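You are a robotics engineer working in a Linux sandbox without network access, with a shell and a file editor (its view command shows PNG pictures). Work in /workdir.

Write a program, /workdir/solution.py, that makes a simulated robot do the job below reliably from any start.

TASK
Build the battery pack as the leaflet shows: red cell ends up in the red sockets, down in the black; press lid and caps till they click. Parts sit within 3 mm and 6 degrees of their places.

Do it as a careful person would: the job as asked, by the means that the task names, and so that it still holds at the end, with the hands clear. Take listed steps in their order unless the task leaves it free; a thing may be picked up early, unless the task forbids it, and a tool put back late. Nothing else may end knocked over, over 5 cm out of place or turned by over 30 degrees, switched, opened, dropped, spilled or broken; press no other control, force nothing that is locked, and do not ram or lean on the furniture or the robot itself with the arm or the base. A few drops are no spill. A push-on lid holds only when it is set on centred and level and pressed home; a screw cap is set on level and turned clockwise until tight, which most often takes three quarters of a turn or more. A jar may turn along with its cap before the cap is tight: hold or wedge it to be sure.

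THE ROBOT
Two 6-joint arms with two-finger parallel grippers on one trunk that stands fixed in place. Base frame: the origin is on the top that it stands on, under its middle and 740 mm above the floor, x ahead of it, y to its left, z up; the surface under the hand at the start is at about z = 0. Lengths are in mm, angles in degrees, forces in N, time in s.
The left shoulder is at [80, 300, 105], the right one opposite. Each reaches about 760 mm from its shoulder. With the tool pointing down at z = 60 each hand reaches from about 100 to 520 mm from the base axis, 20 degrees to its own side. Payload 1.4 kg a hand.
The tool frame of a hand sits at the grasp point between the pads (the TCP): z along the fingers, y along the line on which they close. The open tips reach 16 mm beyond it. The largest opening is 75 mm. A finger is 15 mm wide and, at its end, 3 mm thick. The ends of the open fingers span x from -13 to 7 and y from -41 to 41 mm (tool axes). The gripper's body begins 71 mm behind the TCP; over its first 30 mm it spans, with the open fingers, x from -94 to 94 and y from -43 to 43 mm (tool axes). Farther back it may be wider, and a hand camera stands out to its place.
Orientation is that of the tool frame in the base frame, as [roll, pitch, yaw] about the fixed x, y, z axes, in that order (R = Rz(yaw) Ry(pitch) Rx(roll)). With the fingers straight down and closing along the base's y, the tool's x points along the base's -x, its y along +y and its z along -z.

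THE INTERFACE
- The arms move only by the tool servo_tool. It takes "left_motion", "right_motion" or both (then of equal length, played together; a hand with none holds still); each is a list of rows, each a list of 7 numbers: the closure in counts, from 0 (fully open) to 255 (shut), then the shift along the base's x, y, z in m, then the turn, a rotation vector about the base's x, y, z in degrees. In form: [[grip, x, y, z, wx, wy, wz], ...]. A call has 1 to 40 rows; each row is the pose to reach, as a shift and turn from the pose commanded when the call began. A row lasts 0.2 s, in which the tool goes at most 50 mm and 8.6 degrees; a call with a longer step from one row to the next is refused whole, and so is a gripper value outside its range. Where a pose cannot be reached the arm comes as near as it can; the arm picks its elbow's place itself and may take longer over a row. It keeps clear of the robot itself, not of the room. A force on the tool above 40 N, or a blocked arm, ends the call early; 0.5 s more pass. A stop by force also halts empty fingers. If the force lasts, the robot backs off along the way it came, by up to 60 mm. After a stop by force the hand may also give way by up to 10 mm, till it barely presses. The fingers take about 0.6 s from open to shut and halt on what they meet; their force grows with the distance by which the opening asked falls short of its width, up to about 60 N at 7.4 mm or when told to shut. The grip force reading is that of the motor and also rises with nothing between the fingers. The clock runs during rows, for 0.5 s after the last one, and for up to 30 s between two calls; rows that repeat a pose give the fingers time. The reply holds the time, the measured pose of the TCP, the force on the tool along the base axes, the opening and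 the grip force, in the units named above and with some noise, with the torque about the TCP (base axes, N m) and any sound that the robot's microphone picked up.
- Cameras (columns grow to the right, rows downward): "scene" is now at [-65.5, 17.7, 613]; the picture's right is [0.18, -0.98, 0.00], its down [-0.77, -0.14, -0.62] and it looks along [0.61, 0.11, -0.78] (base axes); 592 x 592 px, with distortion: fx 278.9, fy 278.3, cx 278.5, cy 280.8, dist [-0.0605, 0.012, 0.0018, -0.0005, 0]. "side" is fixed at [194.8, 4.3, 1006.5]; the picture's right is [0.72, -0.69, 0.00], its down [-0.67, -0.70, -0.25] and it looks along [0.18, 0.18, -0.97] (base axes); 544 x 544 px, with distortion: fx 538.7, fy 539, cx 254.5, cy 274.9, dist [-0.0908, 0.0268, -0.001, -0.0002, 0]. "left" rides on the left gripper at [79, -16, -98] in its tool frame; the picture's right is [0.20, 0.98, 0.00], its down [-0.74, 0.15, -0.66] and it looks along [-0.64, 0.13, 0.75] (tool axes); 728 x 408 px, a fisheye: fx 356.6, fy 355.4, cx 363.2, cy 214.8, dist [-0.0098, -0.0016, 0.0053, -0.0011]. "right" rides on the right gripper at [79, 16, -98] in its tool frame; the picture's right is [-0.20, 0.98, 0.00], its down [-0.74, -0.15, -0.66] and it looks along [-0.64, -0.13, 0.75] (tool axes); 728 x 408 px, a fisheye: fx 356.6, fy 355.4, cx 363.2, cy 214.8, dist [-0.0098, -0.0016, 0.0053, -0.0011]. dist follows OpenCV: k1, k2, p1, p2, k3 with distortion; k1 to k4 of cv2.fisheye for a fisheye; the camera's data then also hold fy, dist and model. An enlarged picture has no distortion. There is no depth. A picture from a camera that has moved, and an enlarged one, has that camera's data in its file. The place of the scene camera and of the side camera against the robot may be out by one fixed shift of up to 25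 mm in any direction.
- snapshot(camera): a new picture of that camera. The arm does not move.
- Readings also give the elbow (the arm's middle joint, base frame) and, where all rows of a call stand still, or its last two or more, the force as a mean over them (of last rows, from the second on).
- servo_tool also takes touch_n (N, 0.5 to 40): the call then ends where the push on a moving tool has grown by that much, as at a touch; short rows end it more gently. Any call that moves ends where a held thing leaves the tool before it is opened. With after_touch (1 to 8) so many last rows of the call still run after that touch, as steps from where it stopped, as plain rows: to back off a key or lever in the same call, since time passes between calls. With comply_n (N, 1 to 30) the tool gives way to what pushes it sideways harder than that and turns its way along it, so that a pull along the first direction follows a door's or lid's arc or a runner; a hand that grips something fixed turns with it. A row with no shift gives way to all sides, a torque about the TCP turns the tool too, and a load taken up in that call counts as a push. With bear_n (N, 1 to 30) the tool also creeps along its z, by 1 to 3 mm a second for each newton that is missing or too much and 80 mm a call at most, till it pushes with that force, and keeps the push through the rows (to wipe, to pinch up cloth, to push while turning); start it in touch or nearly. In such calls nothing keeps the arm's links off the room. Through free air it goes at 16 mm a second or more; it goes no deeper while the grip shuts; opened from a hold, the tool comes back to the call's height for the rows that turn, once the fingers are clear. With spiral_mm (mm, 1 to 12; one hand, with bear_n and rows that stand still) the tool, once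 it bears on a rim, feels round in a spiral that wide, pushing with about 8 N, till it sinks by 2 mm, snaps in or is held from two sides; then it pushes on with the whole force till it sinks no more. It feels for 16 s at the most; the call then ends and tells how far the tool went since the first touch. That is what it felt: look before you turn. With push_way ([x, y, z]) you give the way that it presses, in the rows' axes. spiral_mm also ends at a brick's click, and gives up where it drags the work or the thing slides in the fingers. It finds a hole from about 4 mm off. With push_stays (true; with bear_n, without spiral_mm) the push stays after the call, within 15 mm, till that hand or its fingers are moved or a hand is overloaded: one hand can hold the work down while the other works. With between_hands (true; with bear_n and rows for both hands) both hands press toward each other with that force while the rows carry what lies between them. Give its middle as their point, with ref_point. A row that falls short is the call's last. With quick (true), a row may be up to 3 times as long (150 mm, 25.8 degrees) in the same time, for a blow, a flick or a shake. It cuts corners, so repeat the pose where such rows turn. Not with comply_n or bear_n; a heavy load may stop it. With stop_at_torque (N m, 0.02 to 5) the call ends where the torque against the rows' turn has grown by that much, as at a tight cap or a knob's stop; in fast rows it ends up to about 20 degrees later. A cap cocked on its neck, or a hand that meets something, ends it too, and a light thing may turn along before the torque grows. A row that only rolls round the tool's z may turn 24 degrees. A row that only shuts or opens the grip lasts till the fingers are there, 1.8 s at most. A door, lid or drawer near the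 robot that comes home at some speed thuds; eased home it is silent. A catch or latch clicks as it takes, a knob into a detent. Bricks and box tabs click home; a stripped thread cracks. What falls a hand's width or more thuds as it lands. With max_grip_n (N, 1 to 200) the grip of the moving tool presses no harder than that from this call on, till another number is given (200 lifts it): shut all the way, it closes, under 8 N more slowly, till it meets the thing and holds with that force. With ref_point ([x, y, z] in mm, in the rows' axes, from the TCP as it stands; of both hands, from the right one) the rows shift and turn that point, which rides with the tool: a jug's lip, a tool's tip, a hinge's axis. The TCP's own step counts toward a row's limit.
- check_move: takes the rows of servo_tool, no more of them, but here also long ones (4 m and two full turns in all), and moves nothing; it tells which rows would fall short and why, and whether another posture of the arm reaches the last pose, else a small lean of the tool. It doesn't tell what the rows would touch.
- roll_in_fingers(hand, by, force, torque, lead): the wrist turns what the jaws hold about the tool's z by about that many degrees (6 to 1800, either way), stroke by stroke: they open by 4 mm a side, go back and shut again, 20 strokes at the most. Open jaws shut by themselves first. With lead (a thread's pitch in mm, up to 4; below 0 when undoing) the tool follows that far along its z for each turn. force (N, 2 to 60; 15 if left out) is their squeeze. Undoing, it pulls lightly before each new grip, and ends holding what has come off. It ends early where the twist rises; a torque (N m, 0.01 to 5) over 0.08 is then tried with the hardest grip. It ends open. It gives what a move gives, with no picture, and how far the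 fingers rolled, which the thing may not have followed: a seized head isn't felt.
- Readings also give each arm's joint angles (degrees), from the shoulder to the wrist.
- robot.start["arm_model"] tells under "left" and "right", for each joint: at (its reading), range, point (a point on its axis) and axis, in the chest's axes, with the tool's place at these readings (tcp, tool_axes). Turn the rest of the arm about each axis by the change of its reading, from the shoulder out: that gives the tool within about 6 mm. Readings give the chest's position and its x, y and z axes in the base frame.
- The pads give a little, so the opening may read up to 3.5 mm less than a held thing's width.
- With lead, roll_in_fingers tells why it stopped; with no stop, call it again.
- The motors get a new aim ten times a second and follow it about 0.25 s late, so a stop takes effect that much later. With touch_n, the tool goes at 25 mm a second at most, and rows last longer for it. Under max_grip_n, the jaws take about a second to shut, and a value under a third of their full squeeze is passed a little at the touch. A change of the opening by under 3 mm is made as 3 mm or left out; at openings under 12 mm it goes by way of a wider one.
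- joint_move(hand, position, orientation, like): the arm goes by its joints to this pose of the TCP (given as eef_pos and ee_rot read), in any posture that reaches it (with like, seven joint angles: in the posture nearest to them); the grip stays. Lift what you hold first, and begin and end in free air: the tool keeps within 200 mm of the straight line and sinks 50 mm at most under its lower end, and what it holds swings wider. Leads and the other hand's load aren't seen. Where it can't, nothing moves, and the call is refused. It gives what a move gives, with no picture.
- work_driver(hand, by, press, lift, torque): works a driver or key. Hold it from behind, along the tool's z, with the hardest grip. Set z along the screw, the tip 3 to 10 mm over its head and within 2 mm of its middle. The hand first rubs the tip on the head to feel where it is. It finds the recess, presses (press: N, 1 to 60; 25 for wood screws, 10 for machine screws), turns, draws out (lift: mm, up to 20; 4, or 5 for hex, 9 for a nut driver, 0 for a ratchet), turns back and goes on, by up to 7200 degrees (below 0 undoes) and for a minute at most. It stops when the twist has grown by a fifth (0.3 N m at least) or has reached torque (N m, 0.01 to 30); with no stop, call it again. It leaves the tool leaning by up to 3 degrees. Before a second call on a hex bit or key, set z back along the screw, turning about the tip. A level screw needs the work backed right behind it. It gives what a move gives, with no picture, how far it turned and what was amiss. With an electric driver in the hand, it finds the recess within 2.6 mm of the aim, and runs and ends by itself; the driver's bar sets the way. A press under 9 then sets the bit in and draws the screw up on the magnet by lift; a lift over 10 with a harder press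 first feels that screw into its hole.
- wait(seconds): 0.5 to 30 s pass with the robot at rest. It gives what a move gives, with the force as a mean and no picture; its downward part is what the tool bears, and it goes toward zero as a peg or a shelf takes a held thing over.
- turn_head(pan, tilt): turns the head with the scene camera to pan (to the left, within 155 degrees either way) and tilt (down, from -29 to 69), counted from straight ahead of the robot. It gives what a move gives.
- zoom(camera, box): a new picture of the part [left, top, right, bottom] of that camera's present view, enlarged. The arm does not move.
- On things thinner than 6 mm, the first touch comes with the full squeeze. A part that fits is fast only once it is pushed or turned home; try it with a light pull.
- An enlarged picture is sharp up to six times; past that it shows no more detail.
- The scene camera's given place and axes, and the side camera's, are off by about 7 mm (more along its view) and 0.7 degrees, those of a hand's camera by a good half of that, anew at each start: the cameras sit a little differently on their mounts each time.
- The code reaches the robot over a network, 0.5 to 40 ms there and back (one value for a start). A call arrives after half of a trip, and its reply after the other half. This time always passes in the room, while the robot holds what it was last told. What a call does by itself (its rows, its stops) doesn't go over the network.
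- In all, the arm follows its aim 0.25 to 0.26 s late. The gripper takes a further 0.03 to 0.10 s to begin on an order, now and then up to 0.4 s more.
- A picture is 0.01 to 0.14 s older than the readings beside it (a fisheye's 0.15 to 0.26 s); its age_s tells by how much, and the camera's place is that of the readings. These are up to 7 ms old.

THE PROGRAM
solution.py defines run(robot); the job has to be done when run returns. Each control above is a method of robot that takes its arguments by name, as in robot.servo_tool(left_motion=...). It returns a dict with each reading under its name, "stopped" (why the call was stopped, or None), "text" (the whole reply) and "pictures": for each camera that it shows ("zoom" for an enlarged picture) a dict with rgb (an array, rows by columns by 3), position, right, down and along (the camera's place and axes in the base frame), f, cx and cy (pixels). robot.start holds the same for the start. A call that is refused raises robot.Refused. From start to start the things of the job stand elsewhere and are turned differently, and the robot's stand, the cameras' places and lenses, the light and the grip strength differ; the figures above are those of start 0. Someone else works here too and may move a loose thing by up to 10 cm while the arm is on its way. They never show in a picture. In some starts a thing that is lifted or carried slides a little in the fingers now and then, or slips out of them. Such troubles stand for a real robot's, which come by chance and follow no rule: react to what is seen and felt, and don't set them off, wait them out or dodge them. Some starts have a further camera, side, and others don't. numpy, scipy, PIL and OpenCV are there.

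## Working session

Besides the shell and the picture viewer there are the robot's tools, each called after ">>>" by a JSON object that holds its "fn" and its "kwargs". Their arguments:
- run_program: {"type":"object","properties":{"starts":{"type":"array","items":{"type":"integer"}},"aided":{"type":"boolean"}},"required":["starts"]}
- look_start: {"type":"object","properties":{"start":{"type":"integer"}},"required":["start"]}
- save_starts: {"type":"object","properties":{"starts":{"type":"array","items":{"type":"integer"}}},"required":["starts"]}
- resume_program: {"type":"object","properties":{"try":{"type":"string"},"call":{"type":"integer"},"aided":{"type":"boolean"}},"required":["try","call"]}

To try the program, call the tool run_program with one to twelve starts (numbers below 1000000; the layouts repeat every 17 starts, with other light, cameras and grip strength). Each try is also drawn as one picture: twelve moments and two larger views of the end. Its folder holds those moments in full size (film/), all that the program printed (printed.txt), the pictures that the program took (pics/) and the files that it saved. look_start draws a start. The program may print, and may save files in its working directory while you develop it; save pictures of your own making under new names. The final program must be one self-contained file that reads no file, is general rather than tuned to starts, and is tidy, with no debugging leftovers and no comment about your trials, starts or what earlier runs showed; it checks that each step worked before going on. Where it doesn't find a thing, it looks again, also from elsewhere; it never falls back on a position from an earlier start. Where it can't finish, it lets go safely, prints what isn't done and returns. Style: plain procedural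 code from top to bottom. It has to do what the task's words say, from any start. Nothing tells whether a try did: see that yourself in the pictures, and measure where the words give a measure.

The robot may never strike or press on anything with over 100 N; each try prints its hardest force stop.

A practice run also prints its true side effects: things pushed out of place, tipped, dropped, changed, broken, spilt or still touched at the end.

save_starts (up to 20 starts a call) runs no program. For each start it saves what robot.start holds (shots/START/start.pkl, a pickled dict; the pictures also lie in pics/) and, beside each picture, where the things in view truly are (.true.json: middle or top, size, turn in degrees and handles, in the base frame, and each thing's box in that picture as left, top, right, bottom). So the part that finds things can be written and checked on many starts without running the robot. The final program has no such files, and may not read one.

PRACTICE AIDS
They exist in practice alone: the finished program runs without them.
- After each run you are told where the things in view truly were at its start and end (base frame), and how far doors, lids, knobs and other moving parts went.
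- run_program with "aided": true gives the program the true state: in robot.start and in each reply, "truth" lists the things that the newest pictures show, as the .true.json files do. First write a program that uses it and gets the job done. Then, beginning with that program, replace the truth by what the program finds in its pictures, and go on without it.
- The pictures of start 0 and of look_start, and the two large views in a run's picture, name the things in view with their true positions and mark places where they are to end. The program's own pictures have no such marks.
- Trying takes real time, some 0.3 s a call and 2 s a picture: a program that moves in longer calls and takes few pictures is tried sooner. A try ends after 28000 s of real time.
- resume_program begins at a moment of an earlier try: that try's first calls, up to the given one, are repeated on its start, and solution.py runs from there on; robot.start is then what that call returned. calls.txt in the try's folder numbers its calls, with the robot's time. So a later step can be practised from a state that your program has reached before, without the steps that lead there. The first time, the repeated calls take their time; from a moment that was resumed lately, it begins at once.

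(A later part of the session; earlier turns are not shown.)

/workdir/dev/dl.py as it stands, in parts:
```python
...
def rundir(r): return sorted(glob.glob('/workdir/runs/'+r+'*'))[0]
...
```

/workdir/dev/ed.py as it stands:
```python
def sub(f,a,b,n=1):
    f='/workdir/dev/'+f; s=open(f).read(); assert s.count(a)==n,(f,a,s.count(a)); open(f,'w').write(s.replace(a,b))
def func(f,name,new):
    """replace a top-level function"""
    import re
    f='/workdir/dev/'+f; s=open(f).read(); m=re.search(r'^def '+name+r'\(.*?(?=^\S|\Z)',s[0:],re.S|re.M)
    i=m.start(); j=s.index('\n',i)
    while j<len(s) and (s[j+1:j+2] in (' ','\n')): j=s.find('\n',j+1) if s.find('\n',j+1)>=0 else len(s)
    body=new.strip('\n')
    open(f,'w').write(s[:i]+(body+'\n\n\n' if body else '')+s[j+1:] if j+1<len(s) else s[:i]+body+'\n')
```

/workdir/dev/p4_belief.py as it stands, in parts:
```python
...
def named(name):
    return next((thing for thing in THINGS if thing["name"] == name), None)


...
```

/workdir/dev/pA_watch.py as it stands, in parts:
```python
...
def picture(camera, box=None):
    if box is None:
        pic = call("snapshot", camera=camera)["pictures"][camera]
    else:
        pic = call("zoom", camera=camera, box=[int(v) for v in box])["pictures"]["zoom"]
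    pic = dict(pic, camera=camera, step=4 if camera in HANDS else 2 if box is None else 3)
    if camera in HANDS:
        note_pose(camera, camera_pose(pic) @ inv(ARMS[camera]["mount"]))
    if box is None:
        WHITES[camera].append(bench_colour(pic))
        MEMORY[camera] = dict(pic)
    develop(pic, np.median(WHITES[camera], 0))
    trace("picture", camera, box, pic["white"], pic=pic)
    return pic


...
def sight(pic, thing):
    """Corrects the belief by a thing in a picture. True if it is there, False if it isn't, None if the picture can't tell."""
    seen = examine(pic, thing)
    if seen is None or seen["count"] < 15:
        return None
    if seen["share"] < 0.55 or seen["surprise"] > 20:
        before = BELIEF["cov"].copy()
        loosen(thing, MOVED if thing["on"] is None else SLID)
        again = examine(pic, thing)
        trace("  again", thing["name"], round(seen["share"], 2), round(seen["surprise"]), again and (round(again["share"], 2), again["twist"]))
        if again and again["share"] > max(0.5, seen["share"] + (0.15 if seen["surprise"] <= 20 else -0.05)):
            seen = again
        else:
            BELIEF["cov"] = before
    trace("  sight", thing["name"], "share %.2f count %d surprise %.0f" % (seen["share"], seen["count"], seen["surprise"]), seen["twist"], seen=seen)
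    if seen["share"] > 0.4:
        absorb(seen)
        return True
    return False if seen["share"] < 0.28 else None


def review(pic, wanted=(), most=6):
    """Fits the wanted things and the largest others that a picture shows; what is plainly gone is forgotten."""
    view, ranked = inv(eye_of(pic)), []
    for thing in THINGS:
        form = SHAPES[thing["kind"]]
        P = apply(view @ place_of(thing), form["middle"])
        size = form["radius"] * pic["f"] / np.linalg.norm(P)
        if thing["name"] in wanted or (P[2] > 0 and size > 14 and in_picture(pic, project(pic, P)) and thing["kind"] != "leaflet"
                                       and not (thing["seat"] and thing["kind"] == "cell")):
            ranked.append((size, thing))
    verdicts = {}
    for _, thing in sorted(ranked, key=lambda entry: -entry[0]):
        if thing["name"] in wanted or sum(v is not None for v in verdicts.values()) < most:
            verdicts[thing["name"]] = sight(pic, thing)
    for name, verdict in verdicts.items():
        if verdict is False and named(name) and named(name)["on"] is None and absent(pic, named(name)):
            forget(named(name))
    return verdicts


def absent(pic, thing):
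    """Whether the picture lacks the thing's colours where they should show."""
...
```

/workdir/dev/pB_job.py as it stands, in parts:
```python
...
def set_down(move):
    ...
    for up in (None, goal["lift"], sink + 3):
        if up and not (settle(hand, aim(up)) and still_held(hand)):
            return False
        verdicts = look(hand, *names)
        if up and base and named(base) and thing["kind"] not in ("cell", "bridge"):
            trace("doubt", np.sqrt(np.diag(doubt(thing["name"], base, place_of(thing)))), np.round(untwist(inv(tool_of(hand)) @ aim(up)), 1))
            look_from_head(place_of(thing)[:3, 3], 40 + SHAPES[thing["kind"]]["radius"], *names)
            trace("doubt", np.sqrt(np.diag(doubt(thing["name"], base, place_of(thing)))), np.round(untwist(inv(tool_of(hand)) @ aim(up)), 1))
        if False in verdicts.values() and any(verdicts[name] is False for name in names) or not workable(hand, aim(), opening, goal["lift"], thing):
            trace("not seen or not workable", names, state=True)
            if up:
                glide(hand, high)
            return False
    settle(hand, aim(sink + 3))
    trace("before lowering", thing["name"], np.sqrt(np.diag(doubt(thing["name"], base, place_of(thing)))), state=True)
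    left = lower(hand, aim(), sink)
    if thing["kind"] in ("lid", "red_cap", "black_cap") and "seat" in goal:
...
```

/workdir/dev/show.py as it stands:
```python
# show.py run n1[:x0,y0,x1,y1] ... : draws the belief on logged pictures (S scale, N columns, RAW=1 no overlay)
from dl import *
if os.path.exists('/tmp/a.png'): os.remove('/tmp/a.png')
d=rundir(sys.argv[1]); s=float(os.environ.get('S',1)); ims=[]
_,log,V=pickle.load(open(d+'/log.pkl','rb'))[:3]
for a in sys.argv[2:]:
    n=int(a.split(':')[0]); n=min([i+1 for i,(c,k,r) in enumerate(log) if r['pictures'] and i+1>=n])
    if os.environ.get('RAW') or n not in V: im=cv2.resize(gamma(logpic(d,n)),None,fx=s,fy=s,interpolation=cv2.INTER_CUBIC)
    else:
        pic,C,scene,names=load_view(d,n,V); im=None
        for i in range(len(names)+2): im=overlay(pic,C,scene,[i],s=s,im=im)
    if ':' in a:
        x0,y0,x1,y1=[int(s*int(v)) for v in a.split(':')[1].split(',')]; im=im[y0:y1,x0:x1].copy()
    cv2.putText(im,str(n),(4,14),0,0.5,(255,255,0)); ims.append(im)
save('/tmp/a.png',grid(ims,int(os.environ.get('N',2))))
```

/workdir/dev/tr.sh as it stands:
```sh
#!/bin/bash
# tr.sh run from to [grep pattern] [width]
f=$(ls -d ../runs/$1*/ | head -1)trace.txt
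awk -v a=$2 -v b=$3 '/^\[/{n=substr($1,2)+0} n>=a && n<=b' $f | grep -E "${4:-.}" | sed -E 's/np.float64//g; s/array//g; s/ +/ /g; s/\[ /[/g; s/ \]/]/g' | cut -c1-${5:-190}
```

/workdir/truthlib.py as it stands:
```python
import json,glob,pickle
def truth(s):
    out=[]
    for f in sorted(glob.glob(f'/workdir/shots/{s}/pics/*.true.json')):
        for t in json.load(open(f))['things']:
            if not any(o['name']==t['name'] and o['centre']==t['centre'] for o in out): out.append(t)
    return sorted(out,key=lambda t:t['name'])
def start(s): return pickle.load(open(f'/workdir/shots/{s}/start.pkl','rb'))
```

>>> {"fn": "resume_program", "kwargs": {"try": "017_start0", "call": 463, "aided": true}}

```text
start 0: the program ran to its end; ended at 838 s after 39 calls; force stops 0; side effects: bp lid is still touched; picture: runs/018_start0/film.png
truly, at the start (base frame, mm): cell holder middle [369.0, 173.0, 48.0], turned 117.0 degrees; pack cell middle [728.0, 426.0, 33.0], turned -130.0 degrees; pack cell middle [453.0, 355.0, 33.0], turned 53.0 degrees; pack cell middle [428.0, 298.0, 33.0], turned -42.0 degrees; pack cell middle [482.0, 311.0, 33.0], turned 83.0 degrees; pack cell middle [592.0, 271.0, 38.0], turned -131.0 degrees; pack cell middle [538.0, 271.0, 38.0], turned -131.0 degrees; pack cell middle [514.0, 244.0, 38.0], turned -131.0 degrees; pack cell middle [521.0, 190.0, 38.0], turned -131.0 degrees; contact bridge middle [341.0, -115.0, 12.0], turned -4.0 degrees; contact bridge middle [158.0, 232.0, 12.0], turned 112.0 degrees; contact bridge middle [186.0, 118.0, 12.0], turned -44.0 degrees; contact bridge middle [143.0, -64.0, 12.0], turned 130.0 degrees; balancer board middle [226.0, 307.0, 7.0], turned 99.0 degrees; pack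 lid middle [371.0, 442.0, 5.0], turned 72.0 degrees; red terminal cap middle [201.0, -35.0, 9.0], turned -48.0 degrees
truly, at the end (base frame, mm): cell holder middle [369.0, 173.0, 48.0], turned 117.0 degrees; pack cell middle [362.0, 226.0, 40.0], turned -127.0 degrees; pack cell middle [392.0, 165.0, 40.0], turned -32.0 degrees; pack cell middle [408.0, 135.0, 40.0], turned 149.0 degrees; pack cell middle [377.0, 196.0, 40.0], turned 13.0 degrees; pack cell middle [330.0, 210.0, 40.0], turned -86.0 degrees; pack cell middle [345.0, 180.0, 40.0], turned 103.0 degrees; pack cell middle [376.0, 119.0, 40.0], turned -159.0 degrees; pack cell middle [360.0, 149.0, 40.0], turned -174.0 degrees; contact bridge middle [361.0, 188.0, 75.0], turned 117.0 degrees; contact bridge middle [346.0, 218.0, 75.0], turned 117.0 degrees; contact bridge middle [376.0, 158.0, 75.0], turned 116.0 degrees; contact bridge middle [392.0, 127.0, 75.0], turned -64.0 degrees; balancer board middle [320.0, 269.0, 35.0], turned -63.0 degrees; pack lid middle [224.0, 500.0, 325.0], turned 52.0 degrees; red terminal cap middle [201.0, -35.0, 9.0], turned -48.0 degrees
Not done: ['lid at (0, 0)']
calls 502 real 76 clock 838.5
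```

```bash
cd /workdir/dev; ./tr.sh 018 464 474 "sight|again|doubt|not seen|drive|plan" 150 | head -50;  python show.py 018 470 471; ls /tmp/a.png
```

```text
[466] drive left rows 54 off [0.38 -0.16 -0.18] [-0.14 0.51 -0.47] F [-1.3 0.3 -1.3] w 39.4 
[467] sight lid share 0.89 count 152 surprise 2 [-0.12 -0.28 0.41 -0.22 -0.02 -0.21]
[467] sight rack share 0.91 count 205 surprise 9 [2.24 1.32 0.07 0.07 0.03 0.39]
[467] sight bridge 2 share 0.99 count 20 surprise 1 [-0.48 -0.15 -0.16 0.11 -0.17 0.21]
[467] sight bridge 3 share 0.91 count 27 surprise 0 [0.13 0.09 0.7 0.29 -0.24 0.04]
[467] sight bridge share 0.97 count 20 surprise 0 [0.12 0.01 0.03 0.3 -0.06 0.26]
[467] sight stand share 0.85 count 86 surprise 3 [-1.04 -0.43 -1.54 0.09 -0.1 -0.06]
[468] drive left rows 3 off [-0. -0.14 -0.11] [0.11 -0.25 0.5] F [0.1 -0.7 0.1] w 39.4 
[469] drive left rows 3 off [0.05 0.22 0.17] [0.18 0.8 -0.43] F [-3.1 1.1 -1.5] w 39.4 
[470] again holder 0.27 0 ((0.21), ([-0.2 , -0.04, 0. , 0. , 0. , 0.98]))
[470] sight holder share 0.27 count 24 surprise 0 [-0.17 0.26 0.1 0.01 0. -0.]
[470] sight lid share 0.91 count 146 surprise 0 [-0.03 -0.14 0.08 -0.11 -0.02 -0.04]
[470] sight rack share 0.88 count 184 surprise 2 [-0.15 -0.49 -0.3 -0.02 0.1 0.12]
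[470] sight bridge 2 share 0.96 count 25 surprise 1 [-0.2 0.28 0.35 0.11 -0.13 0.06]
[470] sight bridge 3 share 0.83 count 32 surprise 1 [0.03 0.1 0.29 0.42 -0.53 0.15]
[470] sight bridge share 0.93 count 21 surprise 0 [0.11 0.19 0.06 0.14 -0.09 0.11]
[470] doubt [0.31 0.25 0.36 0.26 0.13 0.11] [-0. -0.3 -0.4 -0.2 -0.1 0.1]
[472] sight holder share 0.93 count 347 surprise 2 [0.25 0.08 0.37 0.01 0.01 0.07]
[472] sight lid share 0.88 count 259 surprise 10 [-0.6 0.92 0.05 -0.78 -0.13 0.12]
[472] sight rack share 0.94 count 82 surprise 14 [-1.13 1.42 1.63 0.06 0.14 0.41]
[472] sight bridge 2 share 0.88 count 68 surprise 0 [0.13 0.23 0.12 0.01 0.11 0.14]
[472] doubt [0.2 0.23 0.28 0.21 0.11 0.1] [-0.4 -0.6 0.1 -0.7 -0. 0.2]
[472] not seen or not workable ['lid', 'holder']
[473] drive left rows 3 off [0.11 0.08 0.26] [0.56 0.96 -1.34] F [-3.4 0.7 -1.5] w 39.4 
[473] plan lid rounds 1 moves 1 cost 1.2 [0.0, 1.2]
[474] drive left rows 4 off [0.03 0.31 0.15] [0.02 -0.06 -1.75] F [3.4 -0.6 1.1] w 39.4 
/tmp/a.png
```

View /tmp/a.png

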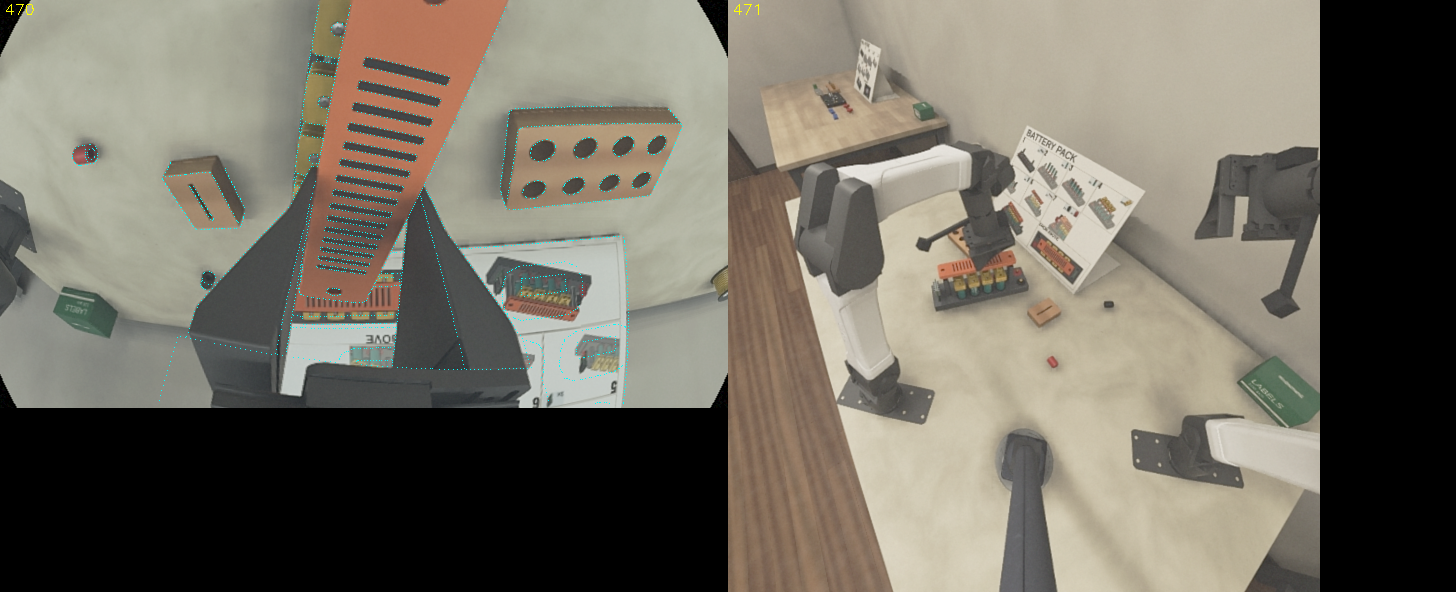

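```bash
cd /workdir/dev; python - <<'E'
from ed import *
sub('pA_watch.py','return False if seen["share"] < 0.28 else None','return False if absent(pic, thing) else None')
sub('pA_watch.py',' is None and absent(pic, named(name)):',' is None:')
sub('pB_job.py','if False in verdicts.values() and any(','if any(')
E
```

```text
(no output)
```

>>> {"fn": "resume_program", "kwargs": {"try": "017_start0", "call": 463, "aided": true}}

```text
start 0: the program ran to its end; ended at 1101 s after 166 calls; force stops 1, the hardest at 49 N; side effects: none; picture: runs/019_start0/film.png
truly, at the start (base frame, mm): cell holder middle [369.0, 173.0, 48.0], turned 117.0 degrees; pack cell middle [728.0, 426.0, 33.0], turned -130.0 degrees; pack cell middle [453.0, 355.0, 33.0], turned 53.0 degrees; pack cell middle [428.0, 298.0, 33.0], turned -42.0 degrees; pack cell middle [482.0, 311.0, 33.0], turned 83.0 degrees; pack cell middle [592.0, 271.0, 38.0], turned -131.0 degrees; pack cell middle [538.0, 271.0, 38.0], turned -131.0 degrees; pack cell middle [514.0, 244.0, 38.0], turned -131.0 degrees; pack cell middle [521.0, 190.0, 38.0], turned -131.0 degrees; contact bridge middle [341.0, -115.0, 12.0], turned -4.0 degrees; contact bridge middle [158.0, 232.0, 12.0], turned 112.0 degrees; contact bridge middle [186.0, 118.0, 12.0], turned -44.0 degrees; contact bridge middle [143.0, -64.0, 12.0], turned 130.0 degrees; balancer board middle [226.0, 307.0, 7.0], turned 99.0 degrees; pack lid middle [371.0, 442.0, 5.0], turned 72.0 degrees; red terminal cap middle [201.0, -35.0, 9.0], turned -48.0 degrees
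truly, at the end (base frame, mm): cell holder middle [372.0, 177.0, 48.0], turned 118.0 degrees; pack cell middle [363.0, 230.0, 40.0], turned -125.0 degrees; pack cell middle [395.0, 170.0, 40.0], turned -31.0 degrees; pack cell middle [411.0, 140.0, 40.0], turned 151.0 degrees; pack cell middle [379.0, 200.0, 40.0], turned 14.0 degrees; pack cell middle [331.0, 213.0, 40.0], turned -84.0 degrees; pack cell middle [347.0, 183.0, 40.0], turned 105.0 degrees; pack cell middle [380.0, 123.0, 40.0], turned -157.0 degrees; pack cell middle [363.0, 153.0, 40.0], turned -173.0 degrees; contact bridge middle [363.0, 191.0, 75.0], turned 118.0 degrees; contact bridge middle [347.0, 221.0, 75.0], turned 118.0 degrees; contact bridge middle [379.0, 162.0, 75.0], turned 118.0 degrees; contact bridge middle [396.0, 132.0, 75.0], turned -62.0 degrees; balancer board middle [320.0, 272.0, 35.0], turned -62.0 degrees; pack lid middle [372.0, 177.0, 92.0], turned -62.0 degrees; red terminal cap middle [438.0, 91.0, 37.0], turned -115.0 degrees
Not done: []
calls 629 real 326 clock 1100.8
```

```bash
cd /workdir/dev; ./tr.sh 019 464 700 "MOVE|lower|doubt|not seen|pressed|bear_n|forget|TRUTH|guess" 330 | head -70
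```

```text
[472] doubt [0.3 0.24 0.33 0.26 0.13 0.11] [0.2 -0.3 -1.4 -0.1 0.1 -0.1]
[474] doubt [0.2 0.22 0.26 0.21 0.11 0.1] [-0.2 -0.5 -1. -0.5 0.2 -0.]
[478] doubt [0.22 0.21 0.26 0.19 0.1 0.09] [0.4 -0.2 -0.3 -0.1 0. -0.1]
[479] doubt [0.17 0.2 0.23 0.17 0.09 0.08] [0.2 -0.3 -0.2 -0.2 0. -0.]
[479] before lowering lid [0.17 0.2 0.23 0.17 0.09 0.08]
 TRUTH lid err [0.4 -0.1 -0.2] true [369.0, 173.0, 102.0] tilt 0
[480] lower -1.5 left 0.9 [-0.5 1.9 6.]
[481] drive left rows 15 off [0.04 -0.36 -0.13] [-1.79 0.66 -2.07] F [-0.5 0.1 25.] w 39.4 {'bear_n': 25.0, 'push_way': [0, 0, -1]} 
[481] pressed angles: [12.2, -20.0, 0.0, 78.1, 75.0, 90.1, 0.1]
 TRUTH lid err [0.2 -0.1 -1.1] true [369.0, 173.0, 92.0] tilt 0
[485] MOVE right red_cap None [195.87 -33.7 8.71] -> None [165. -15. 11.03] tilt 45 45 grasp [8.84 0. 11.84]
[491] forget holder [363.88 174.18 -0.06]
[491] guess holder [362.26 172.84 0.02] area [6040.27 5005.57] edges [0.52 0.32] colour [0.83 0.73] shown [0.63 0.62]
 TRUTH red_cap err [1.6 1.4 -0.3] true [201.0, -35.0, 9.0] tilt 89
[499] MOVE right red_cap right [195.94 -33.52 19.87] -> None [165. -15. 11.03] tilt 134 45 grasp [8.24 -0. 11.17]
[513] before lowering red_cap [1.14 1.26 1.35 0.58 0.56 0.58]
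 TRUTH red_cap err [0.6 1.6 -4.4] true [171.0, -16.0, 19.0] tilt 1
[514] lower -1.5 left 2.2 [-3.5 -9. 32.3]
 TRUTH red_cap err [0.6 1.5 0.] true [170.0, -17.0, 11.0] tilt 0
[517] MOVE left red_cap None [164.72 -15.32 11.02] -> red cap at (-107, -18) [426.43 85.06 36.04] tilt 5 5 grasp [-0.87 0. 12.96]
 TRUTH red_cap err [0.4 1.3 -0.4] true [170.0, -17.0, 11.0] tilt 0
[535] MOVE left red_cap left [164.56 -15.29 21.95] -> red cap at (-107, -18) [426.56 85.13 36.04] tilt 5 5 grasp [-0.26 0. 14.32]
[542] doubt [0.62 0.28 0.68 0.52 0.89 0.51] [0.8 0.1 -0.2 -0.1 0.1 0.2]
[543] doubt [0.61 0.27 0.67 0.52 0.89 0.51] [0.9 0.2 -0.2 -0.1 0.1 0.1]
[547] doubt [0.6 0.25 0.67 0.51 0.89 0.5] [0.8 0.1 0.6 -0.1 0.2 0.2]
[548] doubt [0.6 0.25 0.66 0.51 0.89 0.5] [0.8 0.1 0.5 -0.1 0.2 0.1]
[552] before lowering red_cap [0.62 0.29 0.68 0.51 0.89 0.5]
 TRUTH red_cap err [-0.2 -0.6 -1.2] true [433.0, 86.0, 49.0] tilt 1
[553] lower 2.5999999999999996 left 5.1 [1.2 -0.8 2.1]
[554] lower -1.5 left 0.3 [-1. 0.6 0.6]
[555] drive left rows 15 off [-0.25 -0.68 -0.07] [-1.12 0.83 -7.19] F [-1.4 -0.3 25.1] w 16.7 {'bear_n': 25.0, 'push_way': [0, 0, -1]} 
[555] pressed 81.9, 72.3, 90.7, 0.6]
 TRUTH red_cap err [-0.4 0.1 -1.2] true [433.0, 85.0, 37.0] tilt 0
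[559] MOVE right black_cap None [378.14 -162.64 8.84] -> None [225.01 -75.01 9.05] tilt 0 0 grasp [12.5 0. 3.]
 TRUTH 
[576] MOVE right black_cap right [379.37 -162.65 19.37] -> None [225.01 -75.01 9.05] tilt 180 0 grasp [12.8 0. 3.41]
[586] before lowering black_cap [0.55 0.75 0.7 0.42 0.53 0.5]
 TRUTH 
[587] lower -1.5 left 0.1 [0.2 0.2 0.8]
 TRUTH 
[590] MOVE right black_cap None [225.19 -75.55 8.56] -> black cap at (-107, 18) [400.25 73.27 35.99] tilt 40 50 grasp [-9.58 0. 11.03]
 TRUTH 
[602] MOVE right black_cap right [225.88 -75.1 20.16] -> black cap at (-107, 18) [400.29 73.41 36.] tilt 40 50 grasp [-11.39 0. 12.06]
[611] doubt [0.7 0.25 0.28 0.46 0.73 0.51] [-0.6 0.1 -0.7 0.1 -0.1 -0.3]
[612] doubt [0.69 0.25 0.28 0.46 0.73 0.5] [-0.8 0.1 -0.5 0. -0.1 -0.3]
[615] doubt [0.66 0.23 0.25 0.45 0.7 0.5] [0.1 0.5 0.3 -0. -0.1 -0.2]
[616] doubt [0.66 0.23 0.25 0.45 0.7 0.5] [0.1 0.5 0.3 -0. -0.1 -0.2]
[620] before lowering black_cap [0.68 0.33 0.32 0.45 0.7 0.51]
 TRUTH 
[621] lower 2.5999999999999996 left 4.5 [1.1 -0.1 1.9]
[622] lower -1.5 left 1.9 [-2.8 -2.4 4.7]
[623] drive right rows 15 off [2.93 0.13 1.13] [-0.58 3.63 -8.41] F [-11.2 -18.9 26.1] w 17.1 {'bear_n': 25.0, 'push_way': [0, 0, -1]} 
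[623] pressed .2, -22.3]
 TRUTH 
```

```bash
cd /workdir/dev; python - <<'E'
from dl import *
st,log,V,S=pickle.load(open(rundir('019')+'/log.pkl','rb'))
base=set(log[465][2])
for i,(c,k,r) in enumerate(log):
    ex={a:b for a,b in r.items() if a not in base and 'mean' not in a and 'allow' not in a and a!='truth'}
    if c=='servo_tool' and (ex or r['stopped']): print(i+1,ex,r['stopped'])
print(log[480][2]['text'][:300]); print(log[554][2]['text'][:300])
E
./tr.sh 019 513 516 "drive|sight red"; ./tr.sh 019 621 630 "drive|sight black|again black"
```

```text
481 {'heard': 'snap'} None
515 {'stops so far': '1, the hardest at 49 N', 'stopped in row 1 (right hand)': 'the force on the tool passed its limit at 49 N (the readings are from after the stop); the commanded pose is now the measured one'} stopped in row 1 (right hand): the force on the tool passed its limit at 49 N (the readings are from after the stop); the commanded pose is now the measured one
516 {'stops so far': '1, the hardest at 49 N'} None
518 {'stops so far': '1, the hardest at 49 N'} None
519 {'stops so far': '1, the hardest at 49 N'} None
520 {'stops so far': '1, the hardest at 49 N'} None
521 {'stops so far': '1, the hardest at 49 N'} None
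522 {'stops so far': '1, the hardest at 49 N'} None
523 {'stops so far': '1, the hardest at 49 N'} None
525 {'stops so far': '1, the hardest at 49 N'} None
527 {'stops so far': '1, the hardest at 49 N'} None
529 {'stops so far': '1, the hardest at 49 N'} None
530 {'stops so far': '1, the hardest at 49 N'} None
531 {'stops so far': '1, the hardest at 49 N'} None
532 {'stops so far': '1, the hardest at 49 N'} None
533 {'stops so far': '1, the hardest at 49 N'} None
534 {'stops so far': '1, the hardest at 49 N'} None
535 {'stops so far': '1, the hardest at 49 N'} None
536 {'stops so far': '1, the hardest at 49 N'} None
537 {'stops so far': '1, the hardest at 49 N'} None
539 {'stops so far': '1, the hardest at 49 N'} None
540 {'stops so far': '1, the hardest at 49 N'} None
541 {'stops so far': '1, the hardest at 49 N'} None
544 {'stops so far': '1, the hardest at 49 N'} None
545 {'stops so far': '1, the hardest at 49 N'} None
546 {'stops so far': '1, the hardest at 49 N'} None
549 {'stops so far': '1, the hardest at 49 N'} None
550 {'stops so far': '1, the hardest at 49 N'} None
551 {'stops so far': '1, the hardest at 49 N'} None
552 {'stops so far': '1, the hardest at 49 N'} None
553 {'stops so far': '1, the hardest at 49 N'} None
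554 {'stops so far': '1, the hardest at 49 N'} None
555 {'stops so far': '1, the hardest at 49 N'} None
556 {'stops so far': '1, the hardest at 49 N'} None
557 {'stops so far': '1, the hardest at 49 N'} None
558 {'stops so far': '1, the hardest at 49 N'} None
560 {'stops so far': '1, the hardest at 49 N'} None
561 {'stops so far': '1, the hardest at 49 N'} None
562 {'stops so far': '1, the hardest at 49 N'} None
563 {'stops so far': '1, the hardest at 49 N'} None
564 {'stops so far': '1, the hardest at 49 N'} None
566 {'stops so far': '1, the hardest at 49 N'} None
568 {'stops so far': '1, the hardest at 49 N'} None
570 {'stops so far': '1, the hardest at 49 N'} None
571 {'stops so far': '1, the hardest at 49 N'} None
572 {'stops so far': '1, the hardest at 49 N'} None
573 {'stops so far': '1, the hardest at 49 N'} None
574 {'stops so far': '1, the hardest at 49 N'} None
575 {'stops so far': '1, the hardest at 49 N'} None
576 {'stops so far': '1, the hardest at 49 N'} None
577 {'stops so far': '1, the hardest at 49 N'} None
578 {'stops so far': '1, the hardest at 49 N'} None
580 {'stops so far': '1, the hardest at 49 N'} None
582 {'stops so far': '1, the hardest at 49 N'} None
583 {'stops so far': '1, the hardest at 49 N'} None
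584 {'stops so far': '1, the hardest at 49 N'} None
585 {'stops so far': '1, the hardest at 49 N'} None
587 {'stops so far': '1, the hardest at 49 N'} None
588 {'stops so far': '1, the hardest at 49 N'} None
589 {'stops so far': '1, the hardest at 49 N'} None
591 {'stops so far': '1, the hardest at 49 N'} None
592 {'stops so far': '1, the hardest at 49 N'} None
593 {'stops so far': '1, the hardest at 49 N'} None
595 {'stops so far': '1, the hardest at 49 N'} None
597 {'stops so far': '1, the hardest at 49 N'} None
599 {'stops so far': '1, the hardest at 49 N'} None
600 {'stops so far': '1, the hardest at 49 N'} None
601 {'stops so far': '1, the hardest at 49 N'} None
602 {'stops so far': '1, the hardest at 49 N'} None
603 {'stops so far': '1, the hardest at 49 N'} None
604 {'stops so far': '1, the hardest at 49 N'} None
605 {'stops so far': '1, the hardest at 49 N'} None
607 {'stops so far': '1, the hardest at 49 N'} None
608 {'stops so far': '1, the hardest at 49 N'} None
609 {'stops so far': '1, the hardest at 49 N'} None
610 {'stops so far': '1, the hardest at 49 N'} None
613 {'stops so far': '1, the hardest at 49 N'} None
614 {'stops so far': '1, the hardest at 49 N'} None
617 {'stops so far': '1, the hardest at 49 N'} None
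618 {'stops so far': '1, the hardest at 49 N'} None
619 {'stops so far': '1, the hardest at 49 N'} None
620 {'stops so far': '1, the hardest at 49 N'} None
621 {'stops so far': '1, the hardest at 49 N'} None
622 {'stops so far': '1, the hardest at 49 N'} None
623 {'heard': 'snap', 'stops so far': '1, the hardest at 49 N'} None
624 {'stops so far': '1, the hardest at 49 N'} None
625 {'right hand out of reach, approached as far as the arm can': "row 1 (row 1: the arm can't take that pose from this posture; short by 0.0 mm and 3.0 degrees)", 'stops so far': '1, the hardest at 49 N'} None
626 {'stops so far': '1, the hardest at 49 N'} None
628 {'stops so far': '1, the hardest at 49 N'} None
629 {'stops so far': '1, the hardest at 49 N'} None
clock: 809.7
left_eef_pos: [366.5, 173.2, 101.2]
left_ee_rot: [-179.8, 10.7, 115.7]
left_ft_force: [-0.5, 0.1, 25.0]
left_mean force: [0.11, 0.73, 22.58]
left_ft_torque: [-0.2, 0.2, -0.05]
left_grip_width: 39.4
left_grip_force: 29.1
left_joint angles: [23.8, 12.9, 0.0, 94.5, 64.5, 82.9, -40.1]
left_
clock: 954.5
left_eef_pos: [431.3, 85.9, 41.7]
left_ee_rot: [-178.7, 6.0, 130.8]
left_ft_force: [-1.4, -0.3, 25.1]
left_mean force: [0.89, -0.67, 21.33]
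left_ft_torque: [-0.01, -0.04, -0.02]
left_grip_width: 16.7
left_grip_force: 28.8
left_joint angles: [30.6, 42.0, 0.0, 65.4, 67.4, 86.8, -18.5]
lef
[513] drive right rows 3 off [0.01 0.24 0.] [-0.45 -0. 0.57] F [-2.3 -7.2 25.6] w 17.1 
[514] drive right rows 4 off [-0.1 0.73 0.04] [-1.39 -1.04 3.88] F [-3.5 -9. 32.3] w 17.1 {'touch_n': 22.0} 
[515] drive right rows 5 off [-0.09 2.07 -0.21] [-3.69 -2.54 11.08] F [1.5 -4.3 16.1] w 27.9 {'max_grip_n': 30.0} stopped in row 1 (right hand): the force on the tool passed its limit at 49 
[516] drive right rows 5 off [-0.89 0.09 0.07] [-0.87 -0.47 -7.15] F [0.1 0.6 -1.8] w 27.6 
[621] drive right rows 5 off [0.31 -0.32 0.29] [0.68 0.58 2.13] F [1.1 -0.1 1.9] w 16.7 {'touch_n': 22.0} 
[622] drive right rows 3 off [0.47 -0.33 0.45] [0.32 0.83 3.49] F [-2.8 -2.4 4.7] w 16.7 {'touch_n': 22.0} 
[623] drive right rows 15 off [2.93 0.13 1.13] [-0.58 3.63 -8.41] F [-11.2 -18.9 26.1] w 17.1 {'bear_n': 25.0, 'push_way': [0, 0, -1]} 
[624] drive right rows 3 off [2.55 -0.98 1.13] [1.32 3.66 -7.62] F [-7. -15.8 22.6] w 17.1 
[625] drive right rows 5 off [3.12 -1.19 1.25] [2.72 3.16 -3.92] F [0.6 -0.9 1.8] w 24.2 {'max_grip_n': 30.0} 
[626] drive right rows 6 off [2.95 -0.91 1.43] [-1.19 0.16 -27.08] F [0.6 0.7 -1.7] w 24.2 
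[627] sight black_cap share 0.67 count 40 surprise 14 [-7.62 1.43 0.41 -0.69 -0.19 0.]
[629] drive right rows 39 off [0.73 -3.22 1.47] [0.63 0.76 -26.16] F [-0.5 -0.1 -3.7] w 24.2 
```

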